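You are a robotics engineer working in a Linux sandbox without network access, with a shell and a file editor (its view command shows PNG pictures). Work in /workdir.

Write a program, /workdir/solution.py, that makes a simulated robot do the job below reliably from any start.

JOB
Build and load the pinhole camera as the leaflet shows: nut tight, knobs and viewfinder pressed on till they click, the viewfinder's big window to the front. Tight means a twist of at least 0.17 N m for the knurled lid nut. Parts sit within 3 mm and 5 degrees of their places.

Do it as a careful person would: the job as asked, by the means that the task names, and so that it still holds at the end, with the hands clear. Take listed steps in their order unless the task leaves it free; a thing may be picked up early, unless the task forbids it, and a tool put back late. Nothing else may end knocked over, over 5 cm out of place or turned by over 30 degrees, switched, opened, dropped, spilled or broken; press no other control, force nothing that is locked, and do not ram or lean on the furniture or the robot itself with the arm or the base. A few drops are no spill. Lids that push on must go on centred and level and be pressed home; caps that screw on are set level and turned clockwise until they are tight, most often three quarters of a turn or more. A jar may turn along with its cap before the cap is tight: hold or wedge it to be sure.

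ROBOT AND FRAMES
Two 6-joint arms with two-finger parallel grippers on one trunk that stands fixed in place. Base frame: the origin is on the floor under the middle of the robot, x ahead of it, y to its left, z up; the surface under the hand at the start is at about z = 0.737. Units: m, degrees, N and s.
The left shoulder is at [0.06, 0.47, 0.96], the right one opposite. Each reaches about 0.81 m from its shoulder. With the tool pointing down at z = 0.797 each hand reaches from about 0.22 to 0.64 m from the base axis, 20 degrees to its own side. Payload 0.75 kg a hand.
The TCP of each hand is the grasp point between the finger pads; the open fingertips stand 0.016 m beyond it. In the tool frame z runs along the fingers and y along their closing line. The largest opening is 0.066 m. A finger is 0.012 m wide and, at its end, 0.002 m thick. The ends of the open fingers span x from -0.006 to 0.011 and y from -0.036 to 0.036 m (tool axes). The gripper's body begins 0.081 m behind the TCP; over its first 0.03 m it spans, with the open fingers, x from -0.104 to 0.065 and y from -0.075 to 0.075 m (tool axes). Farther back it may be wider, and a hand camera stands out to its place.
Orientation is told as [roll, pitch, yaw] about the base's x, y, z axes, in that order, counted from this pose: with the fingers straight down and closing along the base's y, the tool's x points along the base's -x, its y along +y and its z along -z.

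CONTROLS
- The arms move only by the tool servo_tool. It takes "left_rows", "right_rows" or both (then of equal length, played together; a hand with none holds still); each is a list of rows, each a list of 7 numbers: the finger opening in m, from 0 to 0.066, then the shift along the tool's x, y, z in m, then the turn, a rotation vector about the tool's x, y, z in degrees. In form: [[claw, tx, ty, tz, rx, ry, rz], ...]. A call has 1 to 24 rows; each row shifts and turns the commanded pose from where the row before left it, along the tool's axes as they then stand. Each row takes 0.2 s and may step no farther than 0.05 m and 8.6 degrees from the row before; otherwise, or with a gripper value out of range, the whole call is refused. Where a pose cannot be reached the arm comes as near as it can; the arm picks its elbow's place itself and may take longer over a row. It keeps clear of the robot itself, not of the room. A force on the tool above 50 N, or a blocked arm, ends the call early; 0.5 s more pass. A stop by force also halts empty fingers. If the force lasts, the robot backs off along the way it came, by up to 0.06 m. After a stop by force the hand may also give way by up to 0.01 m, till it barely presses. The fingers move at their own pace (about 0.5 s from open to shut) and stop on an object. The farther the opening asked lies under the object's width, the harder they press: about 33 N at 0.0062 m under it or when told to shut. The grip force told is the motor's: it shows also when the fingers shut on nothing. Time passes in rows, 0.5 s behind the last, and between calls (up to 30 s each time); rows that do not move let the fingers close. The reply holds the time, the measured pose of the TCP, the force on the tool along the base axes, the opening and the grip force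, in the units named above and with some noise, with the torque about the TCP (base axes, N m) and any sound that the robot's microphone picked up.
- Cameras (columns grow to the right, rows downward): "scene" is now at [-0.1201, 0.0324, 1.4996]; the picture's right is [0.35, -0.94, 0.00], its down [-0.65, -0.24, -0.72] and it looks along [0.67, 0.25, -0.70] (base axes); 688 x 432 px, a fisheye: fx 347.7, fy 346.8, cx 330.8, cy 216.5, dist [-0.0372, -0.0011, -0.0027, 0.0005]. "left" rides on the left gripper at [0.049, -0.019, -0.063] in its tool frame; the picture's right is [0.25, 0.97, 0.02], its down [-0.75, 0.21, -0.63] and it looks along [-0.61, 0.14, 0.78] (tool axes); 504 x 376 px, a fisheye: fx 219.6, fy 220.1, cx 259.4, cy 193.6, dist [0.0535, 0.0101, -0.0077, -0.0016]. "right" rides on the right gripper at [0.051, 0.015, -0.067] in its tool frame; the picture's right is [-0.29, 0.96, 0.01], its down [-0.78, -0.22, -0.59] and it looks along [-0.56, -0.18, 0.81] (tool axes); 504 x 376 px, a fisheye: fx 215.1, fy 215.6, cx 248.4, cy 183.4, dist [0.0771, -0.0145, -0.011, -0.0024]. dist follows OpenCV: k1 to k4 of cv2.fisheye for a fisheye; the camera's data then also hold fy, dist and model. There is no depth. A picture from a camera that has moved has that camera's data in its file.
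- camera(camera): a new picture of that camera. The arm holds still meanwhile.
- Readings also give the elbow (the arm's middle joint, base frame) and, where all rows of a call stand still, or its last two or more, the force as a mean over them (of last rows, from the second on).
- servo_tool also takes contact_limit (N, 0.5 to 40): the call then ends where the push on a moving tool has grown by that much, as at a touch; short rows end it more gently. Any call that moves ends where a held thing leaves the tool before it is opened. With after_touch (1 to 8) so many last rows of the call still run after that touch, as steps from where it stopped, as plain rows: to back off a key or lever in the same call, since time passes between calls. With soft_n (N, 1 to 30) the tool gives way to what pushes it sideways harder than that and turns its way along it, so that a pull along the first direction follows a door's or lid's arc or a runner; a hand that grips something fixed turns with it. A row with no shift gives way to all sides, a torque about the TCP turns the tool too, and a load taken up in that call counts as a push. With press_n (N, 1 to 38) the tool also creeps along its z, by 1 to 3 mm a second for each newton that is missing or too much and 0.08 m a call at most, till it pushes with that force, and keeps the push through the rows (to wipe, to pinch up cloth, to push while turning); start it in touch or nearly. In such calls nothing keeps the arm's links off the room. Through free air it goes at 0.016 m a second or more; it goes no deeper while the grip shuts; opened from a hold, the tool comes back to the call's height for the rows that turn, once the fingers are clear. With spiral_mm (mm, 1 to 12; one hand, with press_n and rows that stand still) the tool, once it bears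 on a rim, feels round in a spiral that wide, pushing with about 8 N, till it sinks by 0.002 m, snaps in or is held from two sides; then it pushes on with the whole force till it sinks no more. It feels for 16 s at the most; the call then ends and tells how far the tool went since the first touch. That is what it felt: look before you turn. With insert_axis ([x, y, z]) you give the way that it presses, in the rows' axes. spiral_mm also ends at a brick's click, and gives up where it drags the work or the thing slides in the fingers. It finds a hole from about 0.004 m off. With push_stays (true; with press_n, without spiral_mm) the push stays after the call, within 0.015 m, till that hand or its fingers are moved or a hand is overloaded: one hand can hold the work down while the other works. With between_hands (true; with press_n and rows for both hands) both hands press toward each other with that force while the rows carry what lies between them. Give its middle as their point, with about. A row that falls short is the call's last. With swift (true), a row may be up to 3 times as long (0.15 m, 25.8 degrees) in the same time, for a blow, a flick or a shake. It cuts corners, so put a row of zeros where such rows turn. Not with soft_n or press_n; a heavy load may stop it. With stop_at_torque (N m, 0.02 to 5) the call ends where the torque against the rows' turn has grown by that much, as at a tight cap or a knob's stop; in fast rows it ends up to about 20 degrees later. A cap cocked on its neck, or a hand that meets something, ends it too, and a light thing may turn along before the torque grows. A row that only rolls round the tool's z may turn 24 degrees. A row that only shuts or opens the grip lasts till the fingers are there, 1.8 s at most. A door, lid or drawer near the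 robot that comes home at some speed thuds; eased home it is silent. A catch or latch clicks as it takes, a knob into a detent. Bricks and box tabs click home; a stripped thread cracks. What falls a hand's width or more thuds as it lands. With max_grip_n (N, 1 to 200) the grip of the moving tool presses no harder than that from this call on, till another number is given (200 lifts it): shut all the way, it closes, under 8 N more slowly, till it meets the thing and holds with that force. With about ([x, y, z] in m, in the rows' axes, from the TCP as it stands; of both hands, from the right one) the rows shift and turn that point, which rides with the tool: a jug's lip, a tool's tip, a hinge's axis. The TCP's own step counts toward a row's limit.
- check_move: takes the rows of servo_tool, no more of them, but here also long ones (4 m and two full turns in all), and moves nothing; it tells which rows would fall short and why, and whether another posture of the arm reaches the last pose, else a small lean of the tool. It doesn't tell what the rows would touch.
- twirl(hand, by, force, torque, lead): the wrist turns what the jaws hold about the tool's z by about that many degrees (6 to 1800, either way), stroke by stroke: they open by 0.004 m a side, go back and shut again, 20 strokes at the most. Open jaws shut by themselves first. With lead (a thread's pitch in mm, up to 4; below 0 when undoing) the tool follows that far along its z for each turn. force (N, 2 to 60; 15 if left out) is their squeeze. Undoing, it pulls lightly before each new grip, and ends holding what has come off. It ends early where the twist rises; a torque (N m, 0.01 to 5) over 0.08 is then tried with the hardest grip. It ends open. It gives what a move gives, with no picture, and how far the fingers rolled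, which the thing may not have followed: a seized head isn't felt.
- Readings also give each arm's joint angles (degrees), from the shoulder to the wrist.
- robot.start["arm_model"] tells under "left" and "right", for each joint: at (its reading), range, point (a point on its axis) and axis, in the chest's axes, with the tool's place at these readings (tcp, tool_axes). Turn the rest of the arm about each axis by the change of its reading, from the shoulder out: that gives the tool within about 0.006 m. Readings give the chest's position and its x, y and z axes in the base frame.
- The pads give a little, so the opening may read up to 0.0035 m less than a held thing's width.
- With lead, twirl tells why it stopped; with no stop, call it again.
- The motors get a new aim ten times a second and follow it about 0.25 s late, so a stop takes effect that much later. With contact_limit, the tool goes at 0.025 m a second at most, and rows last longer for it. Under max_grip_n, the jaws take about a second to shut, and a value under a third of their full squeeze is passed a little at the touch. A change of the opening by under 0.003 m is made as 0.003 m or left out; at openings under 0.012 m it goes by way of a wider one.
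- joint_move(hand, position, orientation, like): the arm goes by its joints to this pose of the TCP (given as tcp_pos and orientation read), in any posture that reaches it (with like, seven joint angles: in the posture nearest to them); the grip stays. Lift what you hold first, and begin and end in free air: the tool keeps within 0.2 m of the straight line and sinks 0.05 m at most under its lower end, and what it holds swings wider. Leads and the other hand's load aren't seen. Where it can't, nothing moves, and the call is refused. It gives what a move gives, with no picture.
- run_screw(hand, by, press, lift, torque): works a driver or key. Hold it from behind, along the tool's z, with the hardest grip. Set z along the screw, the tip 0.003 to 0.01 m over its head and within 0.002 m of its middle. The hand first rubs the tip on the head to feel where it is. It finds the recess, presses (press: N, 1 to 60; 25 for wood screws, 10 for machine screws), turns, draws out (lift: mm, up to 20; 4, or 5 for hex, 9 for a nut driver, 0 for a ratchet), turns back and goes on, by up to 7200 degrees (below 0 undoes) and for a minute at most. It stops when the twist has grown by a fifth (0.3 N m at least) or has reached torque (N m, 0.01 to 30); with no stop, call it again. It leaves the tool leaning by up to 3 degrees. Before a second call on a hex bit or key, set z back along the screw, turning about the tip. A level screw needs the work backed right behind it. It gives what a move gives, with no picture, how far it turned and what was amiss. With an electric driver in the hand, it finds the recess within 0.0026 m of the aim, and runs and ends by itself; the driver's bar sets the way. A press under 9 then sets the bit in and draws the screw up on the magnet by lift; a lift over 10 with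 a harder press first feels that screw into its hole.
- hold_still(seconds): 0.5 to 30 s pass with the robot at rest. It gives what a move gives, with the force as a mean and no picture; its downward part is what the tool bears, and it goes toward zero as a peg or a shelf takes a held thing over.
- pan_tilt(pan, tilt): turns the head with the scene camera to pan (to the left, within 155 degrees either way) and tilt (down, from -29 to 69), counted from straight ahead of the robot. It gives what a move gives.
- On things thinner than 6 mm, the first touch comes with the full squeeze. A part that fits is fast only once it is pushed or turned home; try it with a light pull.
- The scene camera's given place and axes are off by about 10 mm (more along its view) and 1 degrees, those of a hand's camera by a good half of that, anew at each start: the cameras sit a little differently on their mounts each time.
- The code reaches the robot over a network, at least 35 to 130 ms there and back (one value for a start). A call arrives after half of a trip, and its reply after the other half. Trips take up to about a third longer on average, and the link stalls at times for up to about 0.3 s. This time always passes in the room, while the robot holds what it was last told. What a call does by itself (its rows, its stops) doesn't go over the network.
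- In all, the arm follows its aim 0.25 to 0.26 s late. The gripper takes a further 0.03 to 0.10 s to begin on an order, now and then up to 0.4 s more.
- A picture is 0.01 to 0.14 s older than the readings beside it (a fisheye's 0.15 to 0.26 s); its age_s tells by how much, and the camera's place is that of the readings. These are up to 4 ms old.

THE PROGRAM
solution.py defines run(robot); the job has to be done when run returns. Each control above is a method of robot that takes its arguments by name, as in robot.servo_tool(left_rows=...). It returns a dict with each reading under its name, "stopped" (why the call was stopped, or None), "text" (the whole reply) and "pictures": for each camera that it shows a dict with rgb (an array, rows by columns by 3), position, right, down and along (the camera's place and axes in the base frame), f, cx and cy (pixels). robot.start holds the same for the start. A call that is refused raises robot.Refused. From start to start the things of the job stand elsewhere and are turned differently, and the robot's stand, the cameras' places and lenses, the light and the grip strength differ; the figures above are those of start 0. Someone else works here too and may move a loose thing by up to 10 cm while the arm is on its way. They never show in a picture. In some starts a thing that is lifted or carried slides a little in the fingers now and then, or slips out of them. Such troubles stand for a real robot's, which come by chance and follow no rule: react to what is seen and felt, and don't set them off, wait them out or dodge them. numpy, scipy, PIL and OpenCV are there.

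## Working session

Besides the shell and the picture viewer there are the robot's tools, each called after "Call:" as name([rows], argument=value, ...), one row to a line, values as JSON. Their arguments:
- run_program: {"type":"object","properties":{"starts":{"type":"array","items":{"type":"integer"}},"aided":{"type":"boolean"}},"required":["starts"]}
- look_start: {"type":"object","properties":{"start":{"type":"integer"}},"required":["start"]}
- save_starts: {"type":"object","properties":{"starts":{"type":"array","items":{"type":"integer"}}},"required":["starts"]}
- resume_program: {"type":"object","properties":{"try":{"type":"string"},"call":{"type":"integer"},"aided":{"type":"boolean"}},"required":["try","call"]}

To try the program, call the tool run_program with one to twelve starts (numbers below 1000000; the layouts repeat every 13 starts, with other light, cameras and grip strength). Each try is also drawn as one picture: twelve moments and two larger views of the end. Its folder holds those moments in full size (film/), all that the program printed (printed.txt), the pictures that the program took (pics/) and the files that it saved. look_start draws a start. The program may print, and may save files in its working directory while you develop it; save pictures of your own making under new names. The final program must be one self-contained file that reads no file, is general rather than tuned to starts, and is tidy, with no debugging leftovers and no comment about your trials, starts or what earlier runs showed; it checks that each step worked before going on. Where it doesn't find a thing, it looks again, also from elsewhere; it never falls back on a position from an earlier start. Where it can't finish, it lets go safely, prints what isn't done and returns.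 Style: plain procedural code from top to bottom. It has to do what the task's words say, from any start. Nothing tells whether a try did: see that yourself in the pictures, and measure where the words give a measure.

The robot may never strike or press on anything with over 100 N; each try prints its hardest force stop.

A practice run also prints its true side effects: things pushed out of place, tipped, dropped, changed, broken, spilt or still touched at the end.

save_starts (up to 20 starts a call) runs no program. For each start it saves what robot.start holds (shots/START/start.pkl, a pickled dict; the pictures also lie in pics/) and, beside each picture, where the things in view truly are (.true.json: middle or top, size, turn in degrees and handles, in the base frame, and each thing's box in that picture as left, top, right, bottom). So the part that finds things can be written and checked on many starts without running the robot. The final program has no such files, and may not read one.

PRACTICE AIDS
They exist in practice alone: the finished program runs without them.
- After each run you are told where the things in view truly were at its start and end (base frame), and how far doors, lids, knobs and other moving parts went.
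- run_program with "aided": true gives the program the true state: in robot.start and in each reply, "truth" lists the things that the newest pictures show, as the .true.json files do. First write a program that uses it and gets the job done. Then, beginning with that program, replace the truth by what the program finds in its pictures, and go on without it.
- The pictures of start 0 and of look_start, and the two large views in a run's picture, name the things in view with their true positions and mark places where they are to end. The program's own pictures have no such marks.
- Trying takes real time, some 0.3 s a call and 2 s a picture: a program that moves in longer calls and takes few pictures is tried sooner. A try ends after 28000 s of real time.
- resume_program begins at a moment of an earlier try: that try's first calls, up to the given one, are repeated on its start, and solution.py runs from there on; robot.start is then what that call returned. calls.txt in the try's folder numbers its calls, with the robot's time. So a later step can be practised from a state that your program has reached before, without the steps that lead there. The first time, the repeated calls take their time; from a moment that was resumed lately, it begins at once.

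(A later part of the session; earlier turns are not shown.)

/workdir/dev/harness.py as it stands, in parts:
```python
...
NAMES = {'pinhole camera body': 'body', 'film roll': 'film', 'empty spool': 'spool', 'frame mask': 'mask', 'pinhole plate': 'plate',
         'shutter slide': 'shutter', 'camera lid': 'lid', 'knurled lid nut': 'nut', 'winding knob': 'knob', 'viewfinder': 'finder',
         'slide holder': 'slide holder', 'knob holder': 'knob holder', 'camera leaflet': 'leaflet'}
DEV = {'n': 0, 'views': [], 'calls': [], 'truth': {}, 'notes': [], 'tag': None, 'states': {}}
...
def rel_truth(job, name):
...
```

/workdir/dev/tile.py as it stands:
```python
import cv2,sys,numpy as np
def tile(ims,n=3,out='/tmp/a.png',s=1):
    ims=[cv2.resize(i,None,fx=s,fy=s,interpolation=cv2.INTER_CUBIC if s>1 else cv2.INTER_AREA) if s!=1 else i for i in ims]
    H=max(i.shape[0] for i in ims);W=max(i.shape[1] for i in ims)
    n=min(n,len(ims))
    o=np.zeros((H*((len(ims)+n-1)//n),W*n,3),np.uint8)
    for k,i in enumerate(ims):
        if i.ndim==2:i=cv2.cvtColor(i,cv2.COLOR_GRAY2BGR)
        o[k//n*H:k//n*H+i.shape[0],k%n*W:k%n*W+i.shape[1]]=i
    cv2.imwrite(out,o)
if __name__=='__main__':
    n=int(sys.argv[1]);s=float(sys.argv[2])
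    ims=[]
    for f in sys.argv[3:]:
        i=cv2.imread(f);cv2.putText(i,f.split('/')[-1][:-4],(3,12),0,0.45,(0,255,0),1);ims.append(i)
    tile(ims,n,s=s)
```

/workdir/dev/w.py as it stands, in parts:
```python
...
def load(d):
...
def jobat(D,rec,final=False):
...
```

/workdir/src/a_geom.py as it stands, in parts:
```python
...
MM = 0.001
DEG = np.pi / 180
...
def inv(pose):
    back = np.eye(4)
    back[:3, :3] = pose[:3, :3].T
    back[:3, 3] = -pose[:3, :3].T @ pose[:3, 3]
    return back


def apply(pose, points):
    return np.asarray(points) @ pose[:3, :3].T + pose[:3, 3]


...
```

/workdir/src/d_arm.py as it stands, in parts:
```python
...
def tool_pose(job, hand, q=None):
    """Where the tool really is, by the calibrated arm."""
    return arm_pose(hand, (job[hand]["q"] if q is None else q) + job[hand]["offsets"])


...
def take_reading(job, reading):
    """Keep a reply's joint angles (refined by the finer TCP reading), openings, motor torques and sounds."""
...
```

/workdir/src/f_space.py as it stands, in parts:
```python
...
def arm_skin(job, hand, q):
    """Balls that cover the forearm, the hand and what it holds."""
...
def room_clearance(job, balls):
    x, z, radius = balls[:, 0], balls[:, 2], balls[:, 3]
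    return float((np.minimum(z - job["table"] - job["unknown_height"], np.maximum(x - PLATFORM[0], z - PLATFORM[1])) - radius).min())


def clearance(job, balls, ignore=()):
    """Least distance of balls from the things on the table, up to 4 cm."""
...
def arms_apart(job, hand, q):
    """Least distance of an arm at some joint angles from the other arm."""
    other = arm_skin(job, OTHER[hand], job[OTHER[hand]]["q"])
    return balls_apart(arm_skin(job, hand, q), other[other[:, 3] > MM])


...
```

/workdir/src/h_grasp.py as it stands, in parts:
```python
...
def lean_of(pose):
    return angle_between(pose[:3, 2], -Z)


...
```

```bash
cd /workdir && ./n 026_8 1026 1290 'rub|hover' | cut -c1-220
```

```text
1026 place body 0.72 295 [2.3 1.8 -0.2] [0 -0.1 1.1]
1026 FITTED second knob TRUE off [-0.2 0.4 1.7] yaw 87 tilt 0
1026 fetch finder left 2.12 15.9
1032 place finder 0.787 469 [1.5 -0.6 -0.3] [-1.5 -0.5 -2.5]
1045 down 4.67 [-1 0]
1048 fetch finder left 1.45 16.2
1052 place finder 0.797 427 [-0.1 -0.1 -0.2] [-1.3 0.2 1]
1056 down -0.21 [-0.2 0.8]
1058 closed finder 25.3 25.8 [-0.5 -0.7 -0.4]
1059 seat finder left True 0
1069 sight 3 0.826 [-0.5 -0.4 -1.7 3.1 -2 -0.5] body [-0.7 1 0]
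1083 no path right
1083 no path right
1083 no path right
1083 no path right
1085 no path right
1085 no path right
1085 no path right
1085 no path right
1085 sight 2 0.797 [-5.5 2.2 0.4 -5.5 -12.2 -3.2] body [-0.1 0.6 0.2]
1085 entered [4.5 2 -1 5.7 -12 1.1] [6]
1088 STRAINED left [0.2 -9.3 -3]
1089 no path right
1089 no path right
1089 no path right
1092 no path right
1096 sight 3 0.713 [3.8 -2 -0.8 2.1 8.5 2.8] body [0.5 0.2 0]
1112 no path right
1112 no path right
1115 sight 3 0.784 [1 1.1 2.2 0.3 5.4 0.8] body [-0.4 0.3 0]
1115 entered [-0.3 1.2 -1.3 -0.5 5.5 0.8] [6]
1126 sight 3 0.705 [0 -1.3 -2.2 1.6 -3.5 0.1] body [0.1 -0.3 -0.1]
1142 no path right
1142 no path right
1142 no path right
1142 no path right
1144 no path right
1144 no path right
1144 no path right
1144 no path right
1144 sight 2 0.828 [-3.6 2 1 -3.5 -8.5 -2] body [-0.1 0.3 0.1]
1144 entered [3.3 1.7 -1.3 3.8 -8.4 0.6] [6]
1147 STRAINED left [0.4 -9 -3]
1148 no path right
1148 no path right
1154 sight 3 0.672 [2.1 -3.6 -1.6 1.7 4.4 3.5] body [0.2 0.2 0.1]
1231 seat finder left True 0
1235 no path right
1235 no path right
1235 no path right
1239 sight 3 0.79 [2 1.1 0.3 3.5 2.7 -0.8] body [-3.5 5.4 2]
1253 no path right
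1255 no path right
1255 no path right
1255 no path right
1255 no path right
1255 no path right
1255 no path right
1255 no path right
1255 no path right
1255 sight 2 0.656 [-8 3.6 -2.9 7.4 -22.8 -2] body [-0.2 0.1 0]
1255 entered [8.8 3 1.2 -6.6 -22.4 3.1] [6]
1258 STRAINED left [2.3 -6.8 -2]
1259 no path right
1259 no path right
1259 no path right
1259 no path right
1259 no path right
1259 no path right
1259 no path right
1259 no path right
1259 no path right
1259 no path right
1259 no path right
1259 no path right
1259 sight: too few views
1260 STRAINED left [2.8 -7.8 -2.3]
1261 no path right
1261 no path right
1261 no path right
1261 no path right
1261 no path right
1261 no path right
1261 no path right
1261 no path right
1261 no path right
1261 no path right
1261 no path right
1261 no path right
1261 sight: too few views
1262 STRAINED left [2.2 -7.3 -2.3]
1263 no path right
1263 no path right
1263 no path right
1263 no path right
1263 no path right
1264 REPLY servo_tool {'right hand out of reach, approached as far as the arm can': 'row 3 (row 3: the arm would meet the other arm; short by 0.015 m and 0.0 degrees)', 'the left forearm leant on something, up to 4 N': '
1265 REPLY servo_tool {'the left forearm leant on something, up to 4 N': ''}
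1265 STRAINED right [0.4 3.9 -2.5]
1266 REPLY servo_tool {'right hand out of reach, approached as far as the arm can': 'row 2 (row 2: the arm would meet the other arm; short by 0.033 m and 0.0 degrees)', 'the left forearm leant on something, up to 4 N': '
1267 STRAINED right [1.3 2.1 -1.9]
1267 no path right
1267 no path right
1268 REPLY servo_tool {'right hand out of reach, approached as far as the arm can': 'row 2 (row 2: the arm would meet the other arm; short by 0.033 m and 0.0 degrees)'}
1269 STRAINED right [0.9 1.5 -1.9]
1270 REPLY servo_tool {'right hand out of reach, approached as far as the arm can': 'row 2 (row 2: the arm would meet the other arm; short by 0.033 m and 0.0 degrees)'}
1271 STRAINED right [1.1 1.8 0.4]
1272 REPLY servo_tool {'right hand out of reach, approached as far as the arm can': 'row 2 (row 2: the arm would meet the other arm; short by 0.033 m and 0.0 degrees)'}
1273 STRAINED right [1 1.9 0.4]
1273 sight: too few views
1273 seat finder left False 0
1274 REPLY servo_tool {'left hand out of reach, approached as far as the arm can': 'row 1 (row 1: the arm would meet the other arm; short by 0.037 m and 4.0 degrees)'}
1275 STRAINED left [2.2 -7.5 -2.5]
1284 fetch finder left 0.24 2.88
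```

```bash
cd /workdir && cat dev/w.py && ls runs/026_start7/ runs/026_start7/film && ls runs/026_start7/pics | tail -8
```

```text
import sys,glob,pickle,time,json,os;sys.path.insert(0,'/workdir/dev')
for f in sorted(glob.glob('/workdir/src/*.py')): exec(compile(open(f).read(),f,'exec'))
_mv=make_view
exec(open('/workdir/dev/harness.py').read())
make_view=_mv
def note(*a): print(' '.join(('%.3g' % x if isinstance(x, float) else str(x)) for x in a))
from tile import tile
_s=open('/workdir/dev/v.py').read()
exec(_s[_s.index('def draw'):_s.index('def tpose')]+_s[_s.index('def refine'):]);F6=np.diag([.02]*3+[.1]*3)
def load(d):
    if not os.path.isdir(d): d=sorted(glob.glob('/workdir/runs/'+d.replace('_','_start')))[-1]
    D=pickle.load(open(d+'/dev.pkl','rb'));D['dir']=d
    for c in('left','right','scene'):
        fs=sorted(glob.glob(d+'/pics/*_%s.png'%c),key=lambda f:int(os.path.basename(f).split('_')[0]));k=0
        for r in D['views']:
            if r['camera']==c:
                if r['n']>0:k+=1
                r['file']=fs[k] if k<len(fs) else None
    return D
def jobat(D,rec,final=False):
    job=copy.deepcopy(rec['job'])
    if final:
        last=D['views'][-1]['job']
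        for h in HANDS:
            for k in('offsets','mount','fingers_seen'):job[h][k]=last[h][k]
        for k in('table','scale'):job[k]=last[k]
    job.setdefault('leaflet',(.8,0,0,.42));job.setdefault('dice',np.random.default_rng(0));job.setdefault('fitted',[]);job.setdefault('sounds',[])
    set_scale(job,job['scale']);return job
def getview(D,rec,final=False):
    if isinstance(rec,int): rec=[r for r in D['views'] if r['n']>=rec][0]
    job=jobat(D,rec,final)
    rgb=np.ascontiguousarray(cv2.imread(rec['file'])[...,::-1])
    v=make_view(job,rec['camera'],{**rec['picture'],'rgb':rgb});v.update(n=rec['n'],tag=rec['tag'],truth=rec['truth'])
    return job,v
def pic(v,gam=.6,label=None,flip=True):
    im=(255*(v['rgb'][...,::-1]/255.)**gam).astype(np.uint8)
    if flip and v['camera']!='scene':im=im[::-1,::-1]
    im=im.copy();cv2.putText(im,label or '%s %s'%(v['n'],v['tag']),(3,14),0,.5,(0,255,0),1);return im
def virt(v,target,half,n=300,gam=.6,label=None,asp=1):
    p=v['pose'][:3,3];a=unit(np.array(target)-p);r=unit(np.cross(a,Z));d=np.cross(a,r)
    u,w=np.meshgrid(np.linspace(-half,half,n),np.linspace(-half*asp,half*asp,int(n*asp)))
    uv=project(v,np.array(target)+u[...,None]*r+w[...,None]*d).astype(np.float32)
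    im=cv2.remap(np.ascontiguousarray(v['image'][...,::-1]),uv[...,0],uv[...,1],cv2.INTER_CUBIC)
    im=(255*np.clip(im*.85,0,1)**gam).astype(np.uint8)
    if label:cv2.putText(im,label,(3,14),0,.45,(0,120,0),1)
    return im
if os.path.exists('/tmp/a.png'):os.remove('/tmp/a.png')
RUNS=['012_1']+['013_%d'%k for k in(0,2,3,4,5,6,7,8,9,10,11,12)];RUNS[0],RUNS[1]=RUNS[1],RUNS[0]
def truthat(D,n,name):
    best=None
    for k,_,_,r in D['calls']:
        for t in r.get('truth') or []:
            if NAMES.get(t['name'])==name and (best is None or abs(k-n)<best[0]):best=(abs(k-n),t)
def offset(D):
    job=jobat(D,D['views'][-1]);return apply(job['places']['body'],np.array([0,-4,45.5])*MM*job['scale'])-D['truth']['body']['centre']
runs/026_start7/:
calls.txt
dev.pkl
film
film.png
notes.txt
pics
printed.txt
solution.py

runs/026_start7/film:
00_0s.png
01_39s.png
02_81s.png
03_144s.png
04_216s.png
05_301s.png
06_425s.png
07_589s.png
08_765s.png
09_951s.png
10_1112s.png
11_1269s.png
624_left.json
624_left.png
629_right.json
629_right.png
631_right.json
631_right.png
634_right.json
634_right.png
```

View /workdir/runs/026_start7/film.png

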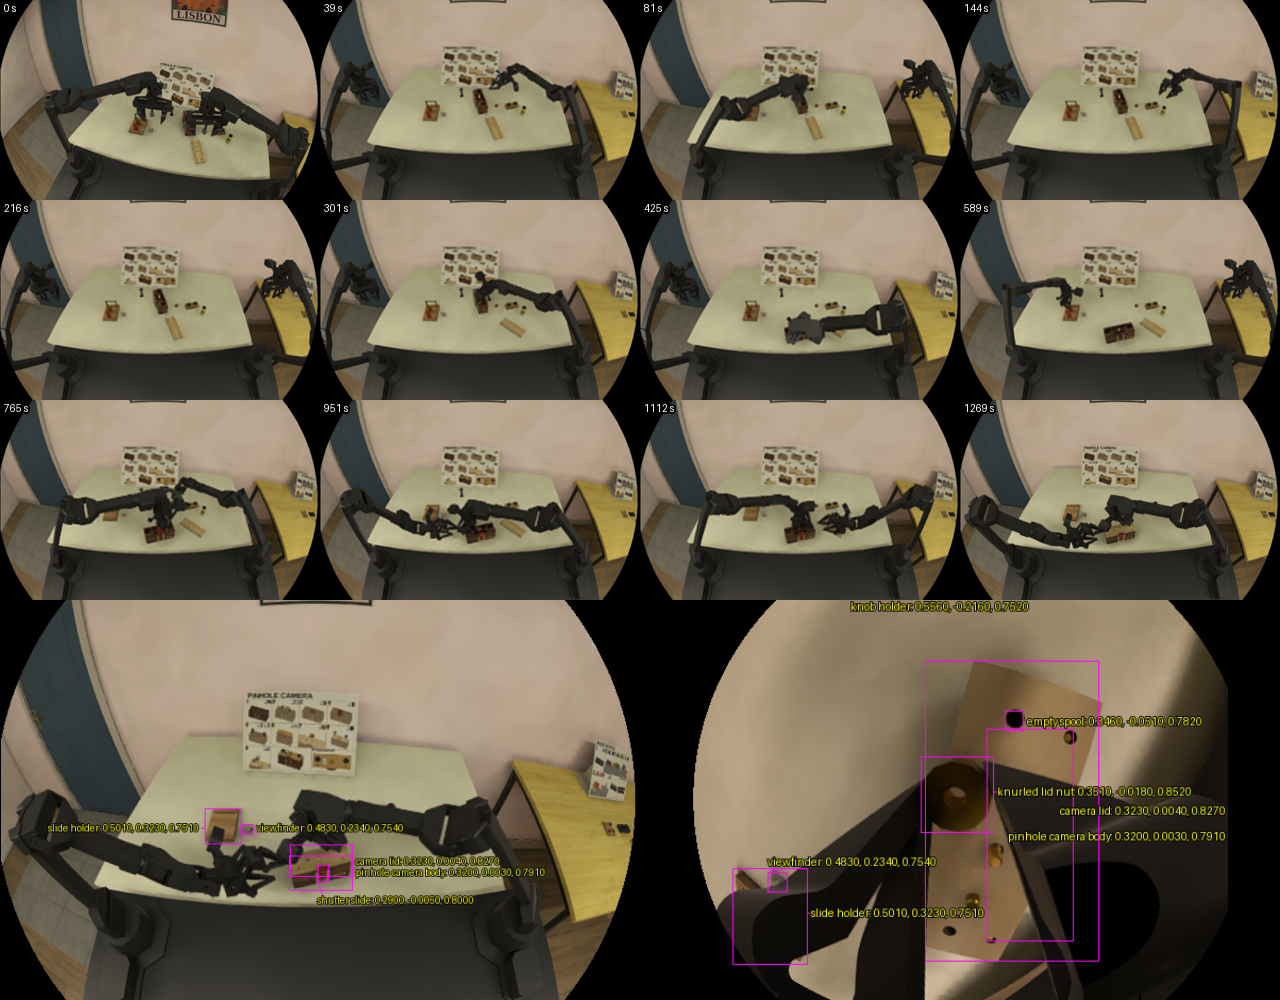

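```bash
cd /workdir && cat > /tmp/t.py <<'E'
exec(open('/workdir/dev/w.py').read())
D=load('026_7')
job=jobat(D,D['views'][-1])
def at(n):
    r=[c for c in D['calls'] if c[0]==n][0][3]; take_reading(job,r); return r
for n in (573,585,586,595):
    r=at(n)
    a,b=arm_skin(job,'right',job['right']['q']),arm_skin(job,'left',job['left']['q'])
    d=cdist(a[:,:3],b[:,:3])-a[:,3:]-b[:,3]
    i,j=np.unravel_index(d.argmin(),d.shape)
    print(n,job['left']['q']/DEG,job['right']['q']/DEG,d.min()/MM,apply(inv(tool_pose(job,'right')),a[i,:3])/MM,a[i,3],apply(inv(tool_pose(job,'left')),b[j,:3])/MM,b[j,3],job['left']['torques'],job['right']['torques'])
    print(tool_pose(job,'left')[:3].round(3), tool_pose(job,'right')[:3].round(3))
at(573)
b=arm_skin(job,'left',job['left']['q'])
print(room_clearance(job,b),clearance(job,b),arms_apart(job,'left',job['left']['q']))
E
python3 /tmp/t.py
```

```text
Traceback (most recent call last):
  File "/tmp/t.py", line 7, in <module>
    r=at(n)
  File "/tmp/t.py", line 5, in at
    r=[c for c in D['calls'] if c[0]==n][0][3]; take_reading(job,r); return r
                                                ~~~~~~~~~~~~^^^^^^^
  File "/workdir/src/d_arm.py", line 84, in take_reading
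    q = np.delete(reading[hand + "_joint angles"], 2) * DEG
                  ~~~~~~~^^^^^^^^^^^^^^^^^^^^^^^^
KeyError: 'left_joint angles'
```

View /workdir/runs/026_start7/film/11_1269s.png

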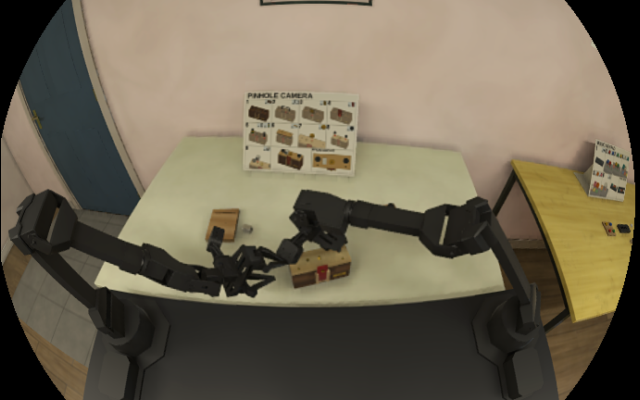

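```bash
cd /workdir && cat >> dev/w.py <<'E'
def stateat(D,n):
    job=jobat(D,[v for v in D['views'] if v['n']<=n][-1])
    r=[c for c in D['calls'] if c[0]<=n and 'left_joint angles' in c[3]][-1][3]; take_reading(job,r); return job
E
cat > /tmp/t.py <<'E'
exec(open('/workdir/dev/w.py').read())
for run,ns in (('026_7',(573,586)),('026_8',(1069,1083,1088,1112))):
  D=load(run)
  for n in ns:
    job=stateat(D,n)
    a,b=arm_skin(job,'right',job['right']['q']),arm_skin(job,'left',job['left']['q'])
    d=cdist(a[:,:3],b[:,:3])-a[:,3:]-b[:,3]
    i,j=np.unravel_index(d.argmin(),d.shape)
    print(n,job['left']['q']/DEG,job['right']['q']/DEG,'apart %.1f'%(d.min()/MM),apply(inv(tool_pose(job,'right')),a[i,:3])/MM,apply(inv(tool_pose(job,'left')),b[j,:3])/MM)
    for h,s in(('left',b),('right',a)): print('   ',h,round(room_clearance(job,s)/MM),round(clearance(job,s)/MM),'lean',round(lean_of(tool_pose(job,h))/DEG))
D=load('026_8')
for k,_,_,r in D['calls']:
    if 1058<k<1260:
        ts={NAMES.get(t['name']):t for t in r.get('truth') or []}
        if 'finder' in ts and 'body' in ts:
            DEV['truth']=ts;DEV['last_truth']=r['truth'];print(k,rel_truth(job,'finder'),ts['body']['centre'],ts['body']['tilt'])
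E
python3 /tmp/t.py; ./n 026_8 1069 1090 | grep -v 'no path' | cut -c1-200
```

```text
573 [  69.     -1.69  144.07 -161.46   24.42 -113.34] [ 59.96  49.94  45.93   7.81  86.   -39.75] apart 19.8 [ -82.   10. -132.] [-22.86 -61.42 -44.6 ]
    left 47 40 lean 60
    right 63 25 lean 1
586 [  68.99   -1.69  144.24 -161.19   24.13 -113.41] [ 60.76  47.73  53.82  -9.31  87.16 -68.67] apart 3.2 [ -82.   10. -132.] [ -6.   -37.73   8.4 ]
    left 46 40 lean 60
    right 73 19 lean 17
1069 [ 59.79  50.91  50.46  -1.1   92.88 -12.29] [31.16 59.21 57.26 67.41 96.92  1.67] apart 18.5 [ 15.56  36.48 -19.6 ] [ -82.   10. -103.]
    left 67 10 lean 15
    right 80 26 lean 74
1083 [ 60.88  53.42  49.71  -3.94  93.56 -11.48] [  31.98   43.66   80.63   63.7    74.03 -159.7 ] apart 19.7 [ -82.  -10. -103.] [ -82.   10. -132.]
    left 58 1 lean 18
    right 102 28 lean 60
1088 [ 59.99  58.39  40.11  -2.   103.36 -16.09] [ -0.09 -34.8  110.07  -0.02  94.94   0.2 ] apart 345.2 [-28.4   68.15 -60.  ] [   0.   -0. -200.]
    left 64 0 lean 22
    right 261 40 lean 9
1112 [ 59.96  59.06  39.6   -1.89 102.24 -11.28] [  28.7    51.62   83.5    75.82   82.09 -133.75] apart 24.4 [-13.88  36.48 -19.6 ] [ -82.  -10. -103.]
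    left 57 0 lean 21
    right 55 22 lean 75
1059 TRUE off [-98.2  380.98 -55.69] yaw -137 tilt 0 [0.326, 0.003, 0.776] 0
1060 TRUE off [  2.76 126.33  37.31] yaw 76 tilt 14 [0.326, 0.003, 0.776] 0
1061 TRUE off [ 0.85  0.39 21.31] yaw 0 tilt 3 [0.326, 0.003, 0.776] 0
1062 TRUE off [ 3.06  0.76 19.31] yaw 0 tilt 3 [0.326, 0.003, 0.776] 0
1063 TRUE off [ 3.06  0.76 19.31] yaw 0 tilt 3 [0.326, 0.003, 0.776] 0
1064 TRUE off [ 3.06  0.76 19.31] yaw 0 tilt 3 [0.326, 0.003, 0.776] 0
1065 TRUE off [ 3.06  0.76 19.31] yaw 0 tilt 3 [0.326, 0.003, 0.776] 0
1066 TRUE off [ 3.06  0.76 19.31] yaw 0 tilt 3 [0.326, 0.003, 0.776] 0
1067 TRUE off [ 2.77 -0.2  19.31] yaw 0 tilt 3 [0.326, 0.003, 0.776] 0
1068 TRUE off [ 2.77 -0.2  19.31] yaw 0 tilt 3 [0.326, 0.003, 0.776] 0
1069 TRUE off [ 2.77 -0.2  19.31] yaw 0 tilt 3 [0.326, 0.003, 0.776] 0
1070 TRUE off [ 2.1   1.05 16.31] yaw -1 tilt 1 [0.326, 0.003, 0.776] 0
1071 TRUE off [ 2.1   1.05 14.31] yaw -1 tilt 1 [0.326, 0.003, 0.776] 0
1072 TRUE off [ 2.1   1.05 13.31] yaw -1 tilt 1 [0.326, 0.003, 0.776] 0
1073 TRUE off [ 2.1   1.05 13.31] yaw -1 tilt 1 [0.326, 0.003, 0.776] 0
1074 TRUE off [-0.4  -0.28 13.31] yaw -1 tilt 0 [0.326, 0.003, 0.776] 0
1075 TRUE off [ 0.85  0.39 13.31] yaw -1 tilt 0 [0.326, 0.003, 0.776] 0
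1076 TRUE off [0.85 0.39 6.31] yaw -1 tilt 0 [0.326, 0.003, 0.776] 0
1077 TRUE off [ 0.56 -0.57  6.31] yaw -2 tilt 0 [0.326, 0.003, 0.776] 0
1078 TRUE off [-0.4  -0.28  3.31] yaw -1 tilt 1 [0.326, 0.003, 0.776] 0
1079 TRUE off [-0.4  -0.28  1.31] yaw -1 tilt 1 [0.326, 0.004, 0.776] 0
1080 TRUE off [-0.4  -0.28  1.31] yaw -1 tilt 1 [0.326, 0.004, 0.776] 0
1081 TRUE off [-0.4  -0.28  1.31] yaw -1 tilt 1 [0.326, 0.004, 0.776] 0
1082 TRUE off [-0.4  -0.28  1.31] yaw -1 tilt 1 [0.326, 0.004, 0.776] 0
1083 TRUE off [-0.4  -0.28  1.31] yaw -1 tilt 1 [0.326, 0.004, 0.776] 0
1084 TRUE off [-0.4  -0.28  1.31] yaw -1 tilt 1 [0.326, 0.004, 0.776] 0
1085 TRUE off [-0.4  -0.28  1.31] yaw -1 tilt 1 [0.326, 0.004, 0.776] 0
1086 TRUE off [ 0.56 -0.57 18.31] yaw -1 tilt 1 [0.326, 0.004, 0.776] 0
1087 TRUE off [-4.81 -1.02  7.31] yaw -4 tilt 5 [0.326, 0.004, 0.776] 0
1088 TRUE off [-3.85 -1.31  7.31] yaw -3 tilt 7 [0.326, 0.004, 0.776] 0
1089 TRUE off [-3.85 -1.31  7.31] yaw -3 tilt 7 [0.326, 0.004, 0.776] 0
1090 TRUE off [-3.85 -1.31  7.31] yaw -3 tilt 6 [0.326, 0.004, 0.776] 0
1091 TRUE off [-4.81 -1.02  7.31] yaw -3 tilt 6 [0.326, 0.004, 0.776] 0
1092 TRUE off [-4.81 -1.02  7.31] yaw -3 tilt 6 [0.326, 0.004, 0.776] 0
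1093 TRUE off [-4.81 -1.02  7.31] yaw -4 tilt 6 [0.326, 0.004, 0.776] 0
1094 TRUE off [-4.81 -1.02  7.31] yaw -4 tilt 6 [0.326, 0.004, 0.776] 0
1095 TRUE off [-4.81 -1.02  7.31] yaw -4 tilt 6 [0.326, 0.004, 0.776] 0
1096 TRUE off [-4.81 -1.02  7.31] yaw -4 tilt 6 [0.326, 0.004, 0.776] 0
1097 TRUE off [ 1.81  0.1  17.31] yaw -1 tilt 3 [0.326, 0.004, 0.776] 0
1098 TRUE off [ 1.15  1.35 14.31] yaw 0 tilt 3 [0.326, 0.004, 0.776] 0
1099 TRUE off [-0.1   0.68 12.31] yaw 0 tilt 3 [0.326, 0.004, 0.776] 0
1100 TRUE off [-0.4  -0.28 11.31] yaw 0 tilt 4 [0.326, 0.004, 0.776] 0
1101 TRUE off [ 0.85  0.39 10.31] yaw 0 tilt 4 [0.326, 0.004, 0.776] 0
1102 TRUE off [ 0.85  0.39 10.31] yaw 0 tilt 4 [0.326, 0.004, 0.776] 0
1103 TRUE off [-0.4  -0.28  6.31] yaw 0 tilt 4 [0.326, 0.004, 0.776] 0
1104 TRUE off [-0.4  -0.28  6.31] yaw 0 tilt 4 [0.326, 0.004, 0.776] 0
1105 TRUE off [-0.4  -0.28  6.31] yaw -1 tilt 4 [0.326, 0.004, 0.776] 0
1106 TRUE off [-0.4  -0.28  6.31] yaw 1 tilt 4 [0.326, 0.004, 0.776] 0
1107 TRUE off [-0.4  -0.28  5.31] yaw -2 tilt 4 [0.326, 0.004, 0.776] 0
1108 TRUE off [-0.4  -0.28  1.31] yaw 1 tilt 4 [0.326, 0.004, 0.776] 0
1109 TRUE off [-0.4  -0.28  1.31] yaw 1 tilt 4 [0.326, 0.004, 0.776] 0
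1110 TRUE off [-0.4  -0.28  1.31] yaw 1 tilt 4 [0.326, 0.004, 0.776] 0
1111 TRUE off [-0.1   0.68  1.31] yaw 1 tilt 4 [0.326, 0.004, 0.776] 0
1112 TRUE off [-0.1   0.68  1.31] yaw 1 tilt 4 [0.326, 0.004, 0.776] 0
1113 TRUE off [-0.1   0.68  1.31] yaw 1 tilt 4 [0.326, 0.004, 0.776] 0
1114 TRUE off [-0.1   0.68  1.31] yaw 1 tilt 4 [0.326, 0.004, 0.776] 0
1115 TRUE off [-0.1   0.68  1.31] yaw 1 tilt 4 [0.326, 0.004, 0.776] 0
1116 TRUE off [ 2.1   1.05 22.31] yaw 1 tilt 3 [0.326, 0.003, 0.776] 0
1117 TRUE off [ 8.42  1.21 35.31] yaw 1 tilt 2 [0.326, 0.003, 0.776] 0
1118 TRUE off [12.83  1.95 50.31] yaw 0 tilt 6 [0.326, 0.003, 0.776] 0
1119 TRUE off [11.59  1.29 36.31] yaw 0 tilt 6 [0.326, 0.003, 0.776] 0
1120 TRUE off [ 1.52 -0.86 20.31] yaw 0 tilt 3 [0.326, 0.003, 0.776] 0
1121 TRUE off [ 0.56 -0.57 19.31] yaw 0 tilt 3 [0.326, 0.003, 0.776] 0
1122 TRUE off [ 0.56 -0.57 19.31] yaw 0 tilt 3 [0.326, 0.003, 0.776] 0
1123 TRUE off [ 0.56 -0.57 19.31] yaw 0 tilt 3 [0.326, 0.003, 0.776] 0
1124 TRUE off [ 0.56 -0.57 19.31] yaw 0 tilt 3 [0.326, 0.003, 0.776] 0
1125 TRUE off [ 0.56 -0.57 19.31] yaw 0 tilt 3 [0.326, 0.003, 0.776] 0
1126 TRUE off [ 0.56 -0.57 19.31] yaw 0 tilt 3 [0.326, 0.003, 0.776] 0
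1127 TRUE off [-0.4  -0.28 15.31] yaw 0 tilt 0 [0.326, 0.003, 0.776] 0
1128 TRUE off [ 2.1   1.05 14.31] yaw 0 tilt 1 [0.326, 0.003, 0.776] 0
1129 TRUE off [-1.06  0.97 13.31] yaw -1 tilt 1 [0.326, 0.003, 0.776] 0
1130 TRUE off [ 2.1   1.05 11.31] yaw -1 tilt 1 [0.326, 0.003, 0.776] 0
1131 TRUE off [-1.06  0.97 13.31] yaw -1 tilt 1 [0.326, 0.003, 0.776] 0
1132 TRUE off [ 2.1   1.05 12.31] yaw -1 tilt 1 [0.326, 0.003, 0.776] 0
1133 TRUE off [-0.4  -0.28 13.31] yaw -1 tilt 1 [0.326, 0.003, 0.776] 0
1134 TRUE off [-0.1   0.68 13.31] yaw -1 tilt 1 [0.326, 0.003, 0.776] 0
1135 TRUE off [ 1.15  1.35 12.31] yaw -1 tilt 1 [0.326, 0.003, 0.776] 0
1136 TRUE off [1.15 1.35 6.31] yaw -1 tilt 1 [0.326, 0.003, 0.776] 0
1137 TRUE off [-0.4  -0.28  1.31] yaw 0 tilt 1 [0.326, 0.004, 0.776] 0
1138 TRUE off [-0.4  -0.28  1.31] yaw 0 tilt 1 [0.326, 0.004, 0.776] 0
1139 TRUE off [-0.4  -0.28  1.31] yaw 0 tilt 1 [0.326, 0.004, 0.776] 0
1140 TRUE off [-0.4  -0.28  1.31] yaw 0 tilt 1 [0.326, 0.004, 0.776] 0
1141 TRUE off [-0.4  -0.28  1.31] yaw 0 tilt 1 [0.326, 0.004, 0.776] 0
1142 TRUE off [-0.4  -0.28  1.31] yaw 0 tilt 1 [0.326, 0.004, 0.776] 0
1143 TRUE off [-0.4  -0.28  1.31] yaw 0 tilt 1 [0.326, 0.004, 0.776] 0
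1144 TRUE off [-0.4  -0.28  1.31] yaw 0 tilt 1 [0.326, 0.004, 0.776] 0
1145 TRUE off [ 1.81  0.1  19.31] yaw 0 tilt 1 [0.326, 0.004, 0.776] 0
1146 TRUE off [-3.85 -1.31  6.31] yaw -2 tilt 4 [0.326, 0.004, 0.776] 0
1147 TRUE off [-3.85 -1.31  7.31] yaw -2 tilt 6 [0.326, 0.004, 0.776] 0
1148 TRUE off [-3.85 -1.31  7.31] yaw -2 tilt 6 [0.326, 0.004, 0.776] 0
1149 TRUE off [-3.85 -1.31  7.31] yaw -2 tilt 6 [0.326, 0.004, 0.776] 0
1150 TRUE off [-3.85 -1.31  7.31] yaw -2 tilt 6 [0.326, 0.004, 0.776] 0
1151 TRUE off [-3.85 -1.31  7.31] yaw -2 tilt 6 [0.326, 0.004, 0.776] 0
1152 TRUE off [-3.85 -1.31  7.31] yaw -2 tilt 6 [0.326, 0.005, 0.776] 0
1153 TRUE off [-3.85 -1.31  7.31] yaw -2 tilt 6 [0.326, 0.005, 0.776] 0
1154 TRUE off [-3.85 -1.31  7.31] yaw -2 tilt 6 [0.326, 0.005, 0.776] 0
1155 TRUE off [ 1.44  2.3  20.31] yaw 1 tilt 3 [0.326, 0.005, 0.776] 0
1156 TRUE off [-0.47  2.89 10.31] yaw 1 tilt 4 [0.326, 0.005, 0.776] 0
1157 TRUE off [ 1.44  2.3  23.31] yaw 2 tilt 2 [0.326, 0.005, 0.776] 0
1158 TRUE off [-0.47  2.89 14.31] yaw 2 tilt 3 [0.326, 0.005, 0.776] 0
1159 TRUE off [ 1.44  2.3  13.31] yaw 2 tilt 3 [0.326, 0.005, 0.776] 0
1160 TRUE off [ 1.44  2.3  13.31] yaw 1 tilt 3 [0.326, 0.005, 0.776] 0
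1161 TRUE off [ 1.44  2.3  13.31] yaw 1 tilt 3 [0.326, 0.005, 0.776] 0
1162 TRUE off [-0.77  1.93 14.31] yaw 1 tilt 4 [0.326, 0.005, 0.776] 0
1163 TRUE off [ 1.44  2.3  13.31] yaw 1 tilt 3 [0.326, 0.005, 0.776] 0
1164 TRUE off [ 0.48  2.59 13.31] yaw 1 tilt 3 [0.326, 0.005, 0.776] 0
1165 TRUE off [ 0.48  2.59 13.31] yaw 1 tilt 3 [0.326, 0.005, 0.776] 0
1166 TRUE off [ 0.19  1.64 13.31] yaw 1 tilt 4 [0.326, 0.005, 0.776] 0
1167 TRUE off [-0.77  1.93 13.31] yaw 1 tilt 4 [0.326, 0.005, 0.776] 0
1168 TRUE off [ 1.44  2.3  13.31] yaw 1 tilt 3 [0.326, 0.005, 0.776] 0
1169 TRUE off [-0.77  1.93 12.31] yaw 1 tilt 4 [0.326, 0.005, 0.776] 0
1170 TRUE off [ 1.44  2.3  12.31] yaw 1 tilt 3 [0.326, 0.005, 0.776] 0
1171 TRUE off [0.48 2.59 6.31] yaw 1 tilt 4 [0.326, 0.005, 0.776] 0
1172 TRUE off [-2.39  3.47  6.31] yaw 3 tilt 5 [0.325, 0.006, 0.776] 0
1173 TRUE off [-2.39  3.47  6.31] yaw 4 tilt 5 [0.325, 0.006, 0.776] 0
1174 TRUE off [-2.39  3.47  6.31] yaw 1 tilt 5 [0.325, 0.006, 0.776] 0
1175 TRUE off [-2.39  3.47  6.31] yaw 2 tilt 5 [0.325, 0.006, 0.776] 0
1176 TRUE off [-2.39  3.47  6.31] yaw -1 tilt 5 [0.325, 0.006, 0.776] 0
1177 TRUE off [-2.39  3.47  6.31] yaw 4 tilt 4 [0.325, 0.006, 0.776] 0
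1178 TRUE off [-2.39  3.47  6.31] yaw 1 tilt 4 [0.325, 0.006, 0.776] 0
1179 TRUE off [-1.43  3.18  6.31] yaw 4 tilt 4 [0.325, 0.006, 0.776] 0
1180 TRUE off [-1.43  3.18  6.31] yaw 4 tilt 4 [0.325, 0.006, 0.776] 0
1181 TRUE off [-1.92  1.8   6.31] yaw 0 tilt 5 [0.324, 0.007, 0.776] 0
1182 TRUE off [ 0.01 -1.98 14.31] yaw -1 tilt 5 [0.324, 0.007, 0.776] 0
1183 TRUE off [ 0.6   3.09 13.31] yaw 0 tilt 4 [0.324, 0.007, 0.776] 0
1184 TRUE off [ 2.81  3.42 14.31] yaw 0 tilt 3 [0.324, 0.007, 0.776] 0
1185 TRUE off [1.86 3.73 9.31] yaw 0 tilt 4 [0.324, 0.007, 0.776] 0
1186 TRUE off [ 5.02  3.75 21.31] yaw 0 tilt 2 [0.324, 0.007, 0.776] 0
1187 TRUE off [ 1.55  2.78 16.31] yaw 0 tilt 3 [0.324, 0.007, 0.776] 0
1188 TRUE off [1.86 3.73 9.31] yaw 0 tilt 3 [0.324, 0.007, 0.776] 0
1189 TRUE off [ 5.33  4.7  19.31] yaw 0 tilt 2 [0.324, 0.007, 0.776] 0
1190 TRUE off [ 1.86  3.73 13.31] yaw 0 tilt 3 [0.324, 0.007, 0.776] 0
1191 TRUE off [ 1.86  3.73 10.31] yaw 0 tilt 4 [0.324, 0.007, 0.776] 0
1192 TRUE off [ 2.81  3.42 10.31] yaw 0 tilt 3 [0.324, 0.007, 0.776] 0
1193 TRUE off [ 1.55  2.78 10.31] yaw 0 tilt 3 [0.324, 0.007, 0.776] 0
1194 TRUE off [ 3.12  4.37 10.31] yaw 0 tilt 3 [0.324, 0.007, 0.776] 0
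1195 TRUE off [3.12 4.37 6.31] yaw 0 tilt 3 [0.324, 0.007, 0.776] 0
1196 TRUE off [2.81 3.42 6.31] yaw 0 tilt 4 [0.323, 0.007, 0.776] 0
1197 TRUE off [2.5  2.47 6.31] yaw -1 tilt 4 [0.323, 0.008, 0.776] 0
1198 TRUE off [1.55 2.78 6.31] yaw 3 tilt 4 [0.323, 0.008, 0.776] 0
1199 TRUE off [2.5  2.47 6.31] yaw 1 tilt 4 [0.323, 0.008, 0.776] 0
1200 TRUE off [2.5  2.47 6.31] yaw 0 tilt 4 [0.323, 0.008, 0.776] 0
1201 TRUE off [2.5  2.47 6.31] yaw -1 tilt 4 [0.323, 0.008, 0.776] 0
1202 TRUE off [2.19 1.52 6.31] yaw 0 tilt 5 [0.323, 0.009, 0.776] 0
1203 TRUE off [2.19 1.52 6.31] yaw -3 tilt 5 [0.323, 0.009, 0.776] 0
1204 TRUE off [2.19 1.52 6.31] yaw 1 tilt 4 [0.323, 0.009, 0.776] 0
1205 TRUE off [2.19 1.52 6.31] yaw -1 tilt 4 [0.323, 0.009, 0.776] 0
1206 TRUE off [4.38 5.01 7.31] yaw -1 tilt 4 [0.323, 0.009, 0.776] 0
1207 TRUE off [ 4.71  2.8  11.31] yaw 1 tilt 4 [0.323, 0.009, 0.776] 0
1208 TRUE off [1.24 1.83 7.31] yaw 1 tilt 5 [0.323, 0.009, 0.776] 0
1209 TRUE off [ 6.62  2.18 16.31] yaw 1 tilt 3 [0.323, 0.009, 0.776] 0
1210 TRUE off [ 3.45  2.16 12.31] yaw 1 tilt 4 [0.323, 0.009, 0.776] 0
1211 TRUE off [ 5.66  2.49 11.31] yaw 1 tilt 3 [0.323, 0.009, 0.776] 0
1212 TRUE off [5.66 2.49 9.31] yaw 1 tilt 3 [0.323, 0.009, 0.776] 0
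1213 TRUE off [ 4.71  2.8  17.31] yaw 1 tilt 3 [0.323, 0.009, 0.776] 0
1214 TRUE off [ 6.92  3.14 13.31] yaw 1 tilt 3 [0.323, 0.009, 0.776] 0
1215 TRUE off [ 4.4   1.85 13.31] yaw 1 tilt 3 [0.323, 0.009, 0.776] 0
1216 TRUE off [ 6.92  3.14 10.31] yaw 1 tilt 3 [0.323, 0.009, 0.776] 0
1217 TRUE off [ 4.4   1.85 14.31] yaw 1 tilt 4 [0.323, 0.009, 0.776] 0
1218 TRUE off [ 4.71  2.8  13.31] yaw 1 tilt 3 [0.323, 0.009, 0.776] 0
1219 TRUE off [3.45 2.16 6.31] yaw 1 tilt 4 [0.323, 0.009, 0.776] 0
1220 TRUE off [3.45 2.16 6.31] yaw 1 tilt 4 [0.323, 0.009, 0.776] 0
1221 TRUE off [3.76 3.11 6.31] yaw 2 tilt 4 [0.323, 0.009, 0.776] 0
1222 TRUE off [2.81 3.42 6.31] yaw 0 tilt 5 [0.323, 0.009, 0.776] 0
1223 TRUE off [2.81 3.42 6.31] yaw 1 tilt 4 [0.323, 0.009, 0.776] 0
1224 TRUE off [2.5  2.47 6.31] yaw 1 tilt 4 [0.323, 0.009, 0.776] 0
1225 TRUE off [2.81 3.42 6.31] yaw -3 tilt 4 [0.323, 0.009, 0.776] 0
1226 TRUE off [2.94 3.87 6.31] yaw 2 tilt 5 [0.322, 0.01, 0.776] 0
1227 TRUE off [2.94 3.87 6.31] yaw -1 tilt 4 [0.322, 0.01, 0.776] 0
1228 TRUE off [4.22 4.49 6.31] yaw -3 tilt 4 [0.322, 0.01, 0.776] 0
1229 TRUE off [3.89 3.55 6.31] yaw -1 tilt 4 [0.322, 0.01, 0.776] 0
1230 TRUE off [ 8.97  6.03 10.31] yaw -1 tilt 3 [0.323, 0.01, 0.776] 0
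1231 TRUE off [10.87  5.38 17.31] yaw -1 tilt 3 [0.323, 0.01, 0.776] 0
1232 TRUE off [ 5.46  1.95 17.31] yaw -1 tilt 4 [0.323, 0.01, 0.776] 0
1233 TRUE off [ 5.46  1.95 17.31] yaw -1 tilt 4 [0.323, 0.01, 0.776] 0
1234 TRUE off [ 5.46  1.95 17.31] yaw -1 tilt 4 [0.323, 0.01, 0.776] 0
1235 TRUE off [ 5.46  1.95 17.31] yaw -1 tilt 4 [0.323, 0.01, 0.776] 0
1236 TRUE off [ 5.46  1.95 17.31] yaw -1 tilt 4 [0.323, 0.01, 0.776] 0
1237 TRUE off [ 5.46  1.95 17.31] yaw -1 tilt 4 [0.323, 0.01, 0.776] 0
1238 TRUE off [ 5.46  1.95 17.31] yaw -1 tilt 4 [0.323, 0.01, 0.776] 0
1239 TRUE off [ 5.46  1.95 17.31] yaw -1 tilt 4 [0.323, 0.01, 0.776] 0
1240 TRUE off [12.73  1.56 34.31] yaw 0 tilt 3 [0.323, 0.01, 0.776] 0
1241 TRUE off [17.16  2.15 45.31] yaw 0 tilt 5 [0.323, 0.01, 0.776] 0
1242 TRUE off [14.    2.18 31.31] yaw 0 tilt 5 [0.323, 0.01, 0.776] 0
1243 TRUE off [ 2.59 -0.24 20.31] yaw -1 tilt 3 [0.323, 0.01, 0.776] 0
1244 TRUE off [ 0.37 -0.53 11.31] yaw -1 tilt 4 [0.323, 0.01, 0.776] 0
1245 TRUE off [ 3.53 -0.56 10.31] yaw -1 tilt 3 [0.323, 0.01, 0.776] 0
1246 TRUE off [ 0.37 -0.53 11.31] yaw 0 tilt 4 [0.323, 0.01, 0.776] 0
1247 TRUE off [ 2.59 -0.24  9.31] yaw -1 tilt 4 [0.323, 0.01, 0.776] 0
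1248 TRUE off [ 0.37 -0.53 10.31] yaw -1 tilt 4 [0.323, 0.01, 0.776] 0
1249 TRUE off [ 1.64  0.09 10.31] yaw -1 tilt 4 [0.323, 0.01, 0.776] 0
1250 TRUE off [ 0.37 -0.53  5.31] yaw -1 tilt 4 [0.323, 0.01, 0.776] 0
1251 TRUE off [0.7  0.42 2.31] yaw -1 tilt 4 [0.322, 0.01, 0.776] 0
1252 TRUE off [ 0.37 -0.53  1.31] yaw -1 tilt 4 [0.323, 0.01, 0.776] 0
1253 TRUE off [ 0.37 -0.53  1.31] yaw -1 tilt 4 [0.323, 0.01, 0.776] 0
1254 TRUE off [ 0.37 -0.53  1.31] yaw -1 tilt 4 [0.323, 0.01, 0.776] 0
1255 TRUE off [ 0.37 -0.53  1.31] yaw -1 tilt 4 [0.323, 0.01, 0.776] 0
1256 TRUE off [-0.9  -1.15 14.31] yaw 0 tilt 4 [0.321, 0.012, 0.776] 0
1257 TRUE off [ -3.27 -17.25   2.31] yaw -5 tilt 9 [0.321, 0.012, 0.776] 0
1258 TRUE off [ -3.27 -17.25   3.31] yaw -8 tilt 13 [0.322, 0.013, 0.776] 0
1259 TRUE off [ -3.27 -17.25   3.31] yaw -8 tilt 13 [0.322, 0.013, 0.776] 0
1069 sight 3 0.826 [-0.5 -0.4 -1.7 3.1 -2 -0.5] body [-0.7 1 0]
1075 hover 6.52 [-0.1 -0.3 0 0.2 -0.3 0]
1076 rub -0.462 [-1.1 1.6 0] -4.98
1077 rub -0.57 [0.6 0.7 0.5] -3.6
1078 rub -3.3 [-0.4 0.2 -0.3] -3.06
1085 sight 2 0.797 [-5.5 2.2 0.4 -5.5 -12.2 -3.2] body [-0.1 0.6 0.2]
1085 entered [4.5 2 -1 5.7 -12 1.1] [6]
1088 STRAINED left [0.2 -9.3 -3]
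```

```bash
cd /workdir && cat > dev/pr.py <<'E'
import glob,re,sys
for d in sorted(sum([glob.glob('/workdir/runs/%s_*'%r) for r in sys.argv[1:]],[])):
    L=open(d+'/notes.txt').read().split('\n');cur=[];name=None
    for l in L+['']:
        m=re.match(r'\d+\s+seat (.*) (left|right)',l)
        if m and not cur:name=m.group(1)+' '+m.group(2)[0]
        m=re.match(r'\d+\s+press (\d+) \[(.*)\] \[(.*)\]',l)
        if m:cur.append((int(m.group(1)),[float(x) for x in m.group(2).replace(',',' ').split()],[float(x) for x in m.group(3).split()]))
        elif cur and 'REPLY' not in l:
            print(d[-11:].replace('start',''),name,'steps',len(cur),'F',[round(c[1][2]) for c in cur[-3:]],'z',[round(c[2][2],1) for c in cur[:1]+cur[-2:]]);cur=[]
E
python3 dev/pr.py 024 025 026; grep -h heard runs/026_start11/notes.txt | cut -c1-150
```

```text
/024_5 knob r steps 5 F [15, 23, 28] z [82.6, 82.1, 81.4]
/024_5 second knob r steps 6 F [18, 22, 26] z [79.6, 79.3, 78.4]
/024_5 finder l steps 6 F [20, 26, 26] z [84.6, 84.1, 83.3]
/024_6 knob r steps 3 F [6, 9, 13] z [92.8, 92.3, 91.7]
/024_6 second knob r steps 2 F [6, 9] z [91.6, 91.6, 91.0]
/024_6 finder l steps 2 F [7, 11] z [93.0, 93.0, 92.4]
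/025_0 knob l steps 5 F [19, 22, 25] z [92.5, 92.3, 91.2]
025_10 knob r steps 1 F [9] z [84.0, 84.0]
025_10 second knob r steps 3 F [9, 12, 16] z [85.4, 85.0, 84.0]
025_10 finder l steps 5 F [18, 23, 26] z [87.7, 87.2, 85.5]
025_11 knob r steps 6 F [25, 28, 27] z [83.5, 83.1, 82.1]
025_12 knob r steps 4 F [11, 21, 23] z [86.8, 86.5, 85.7]
025_12 second knob r steps 7 F [24, 28, 32] z [88.5, 88.0, 87.2]
025_12 finder l steps 8 F [24, 27, 25] z [90.8, 90.1, 89.2]
/025_3 knob r steps 2 F [6, 10] z [85.9, 85.9, 84.9]
/025_4 knob r steps 1 F [5] z [89.1, 89.1]
/025_7 knob r steps 2 F [8, 11] z [89.2, 89.2, 88.0]
/025_7 second knob r steps 2 F [8, 12] z [91.2, 91.2, 90.0]
/025_7 finder l steps 5 F [5, 11, 18] z [93.9, 93.5, 92.9]
/025_8 knob r steps 4 F [12, 15, 19] z [82.8, 82.0, 81.5]
/025_9 knob r steps 7 F [23, 27, 29] z [80.4, 79.7, 79.4]
/025_9 second knob r steps 5 F [18, 21, 27] z [82.1, 81.8, 81.1]
/025_9 finder l steps 8 F [22, 31, 29] z [81.3, 81.1, 80.8]
/026_1 knob r steps 4 F [13, 17, 24] z [84.9, 84.8, 84.0]
/026_1 second knob r steps 6 F [23, 27, 30] z [85.1, 84.9, 84.1]
/026_1 finder l steps 6 F [20, 25, 26] z [86.0, 85.6, 84.6]
026_11 knob l steps 6 F [22, 24, 27] z [84.2, 83.8, 82.8]
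026_11 second knob r steps 9 F [39, 41, 47] z [86.3, 86.2, 86.2]
/026_2 knob l steps 7 F [25, 29, 29] z [92.2, 91.6, 90.9]
/026_2 second knob r steps 6 F [26, 25, 28] z [90.3, 89.9, 88.5]
/026_2 finder l steps 8 F [18, 27, 29] z [98.1, 96.5, 95.6]
/026_3 knob l steps 2 F [7, 12] z [86.3, 86.3, 85.4]
/026_3 second knob r steps 2 F [9, 12] z [85.7, 85.7, 84.5]
/026_3 finder l steps 6 F [22, 23, 26] z [88.9, 88.4, 87.5]
/026_8 knob l steps 5 F [18, 22, 24] z [85.2, 84.9, 84.1]
/026_8 second knob r steps 4 F [14, 17, 21] z [85.3, 85.0, 84.0]
897   REPLY servo_tool {'heard': 'snap'}
```

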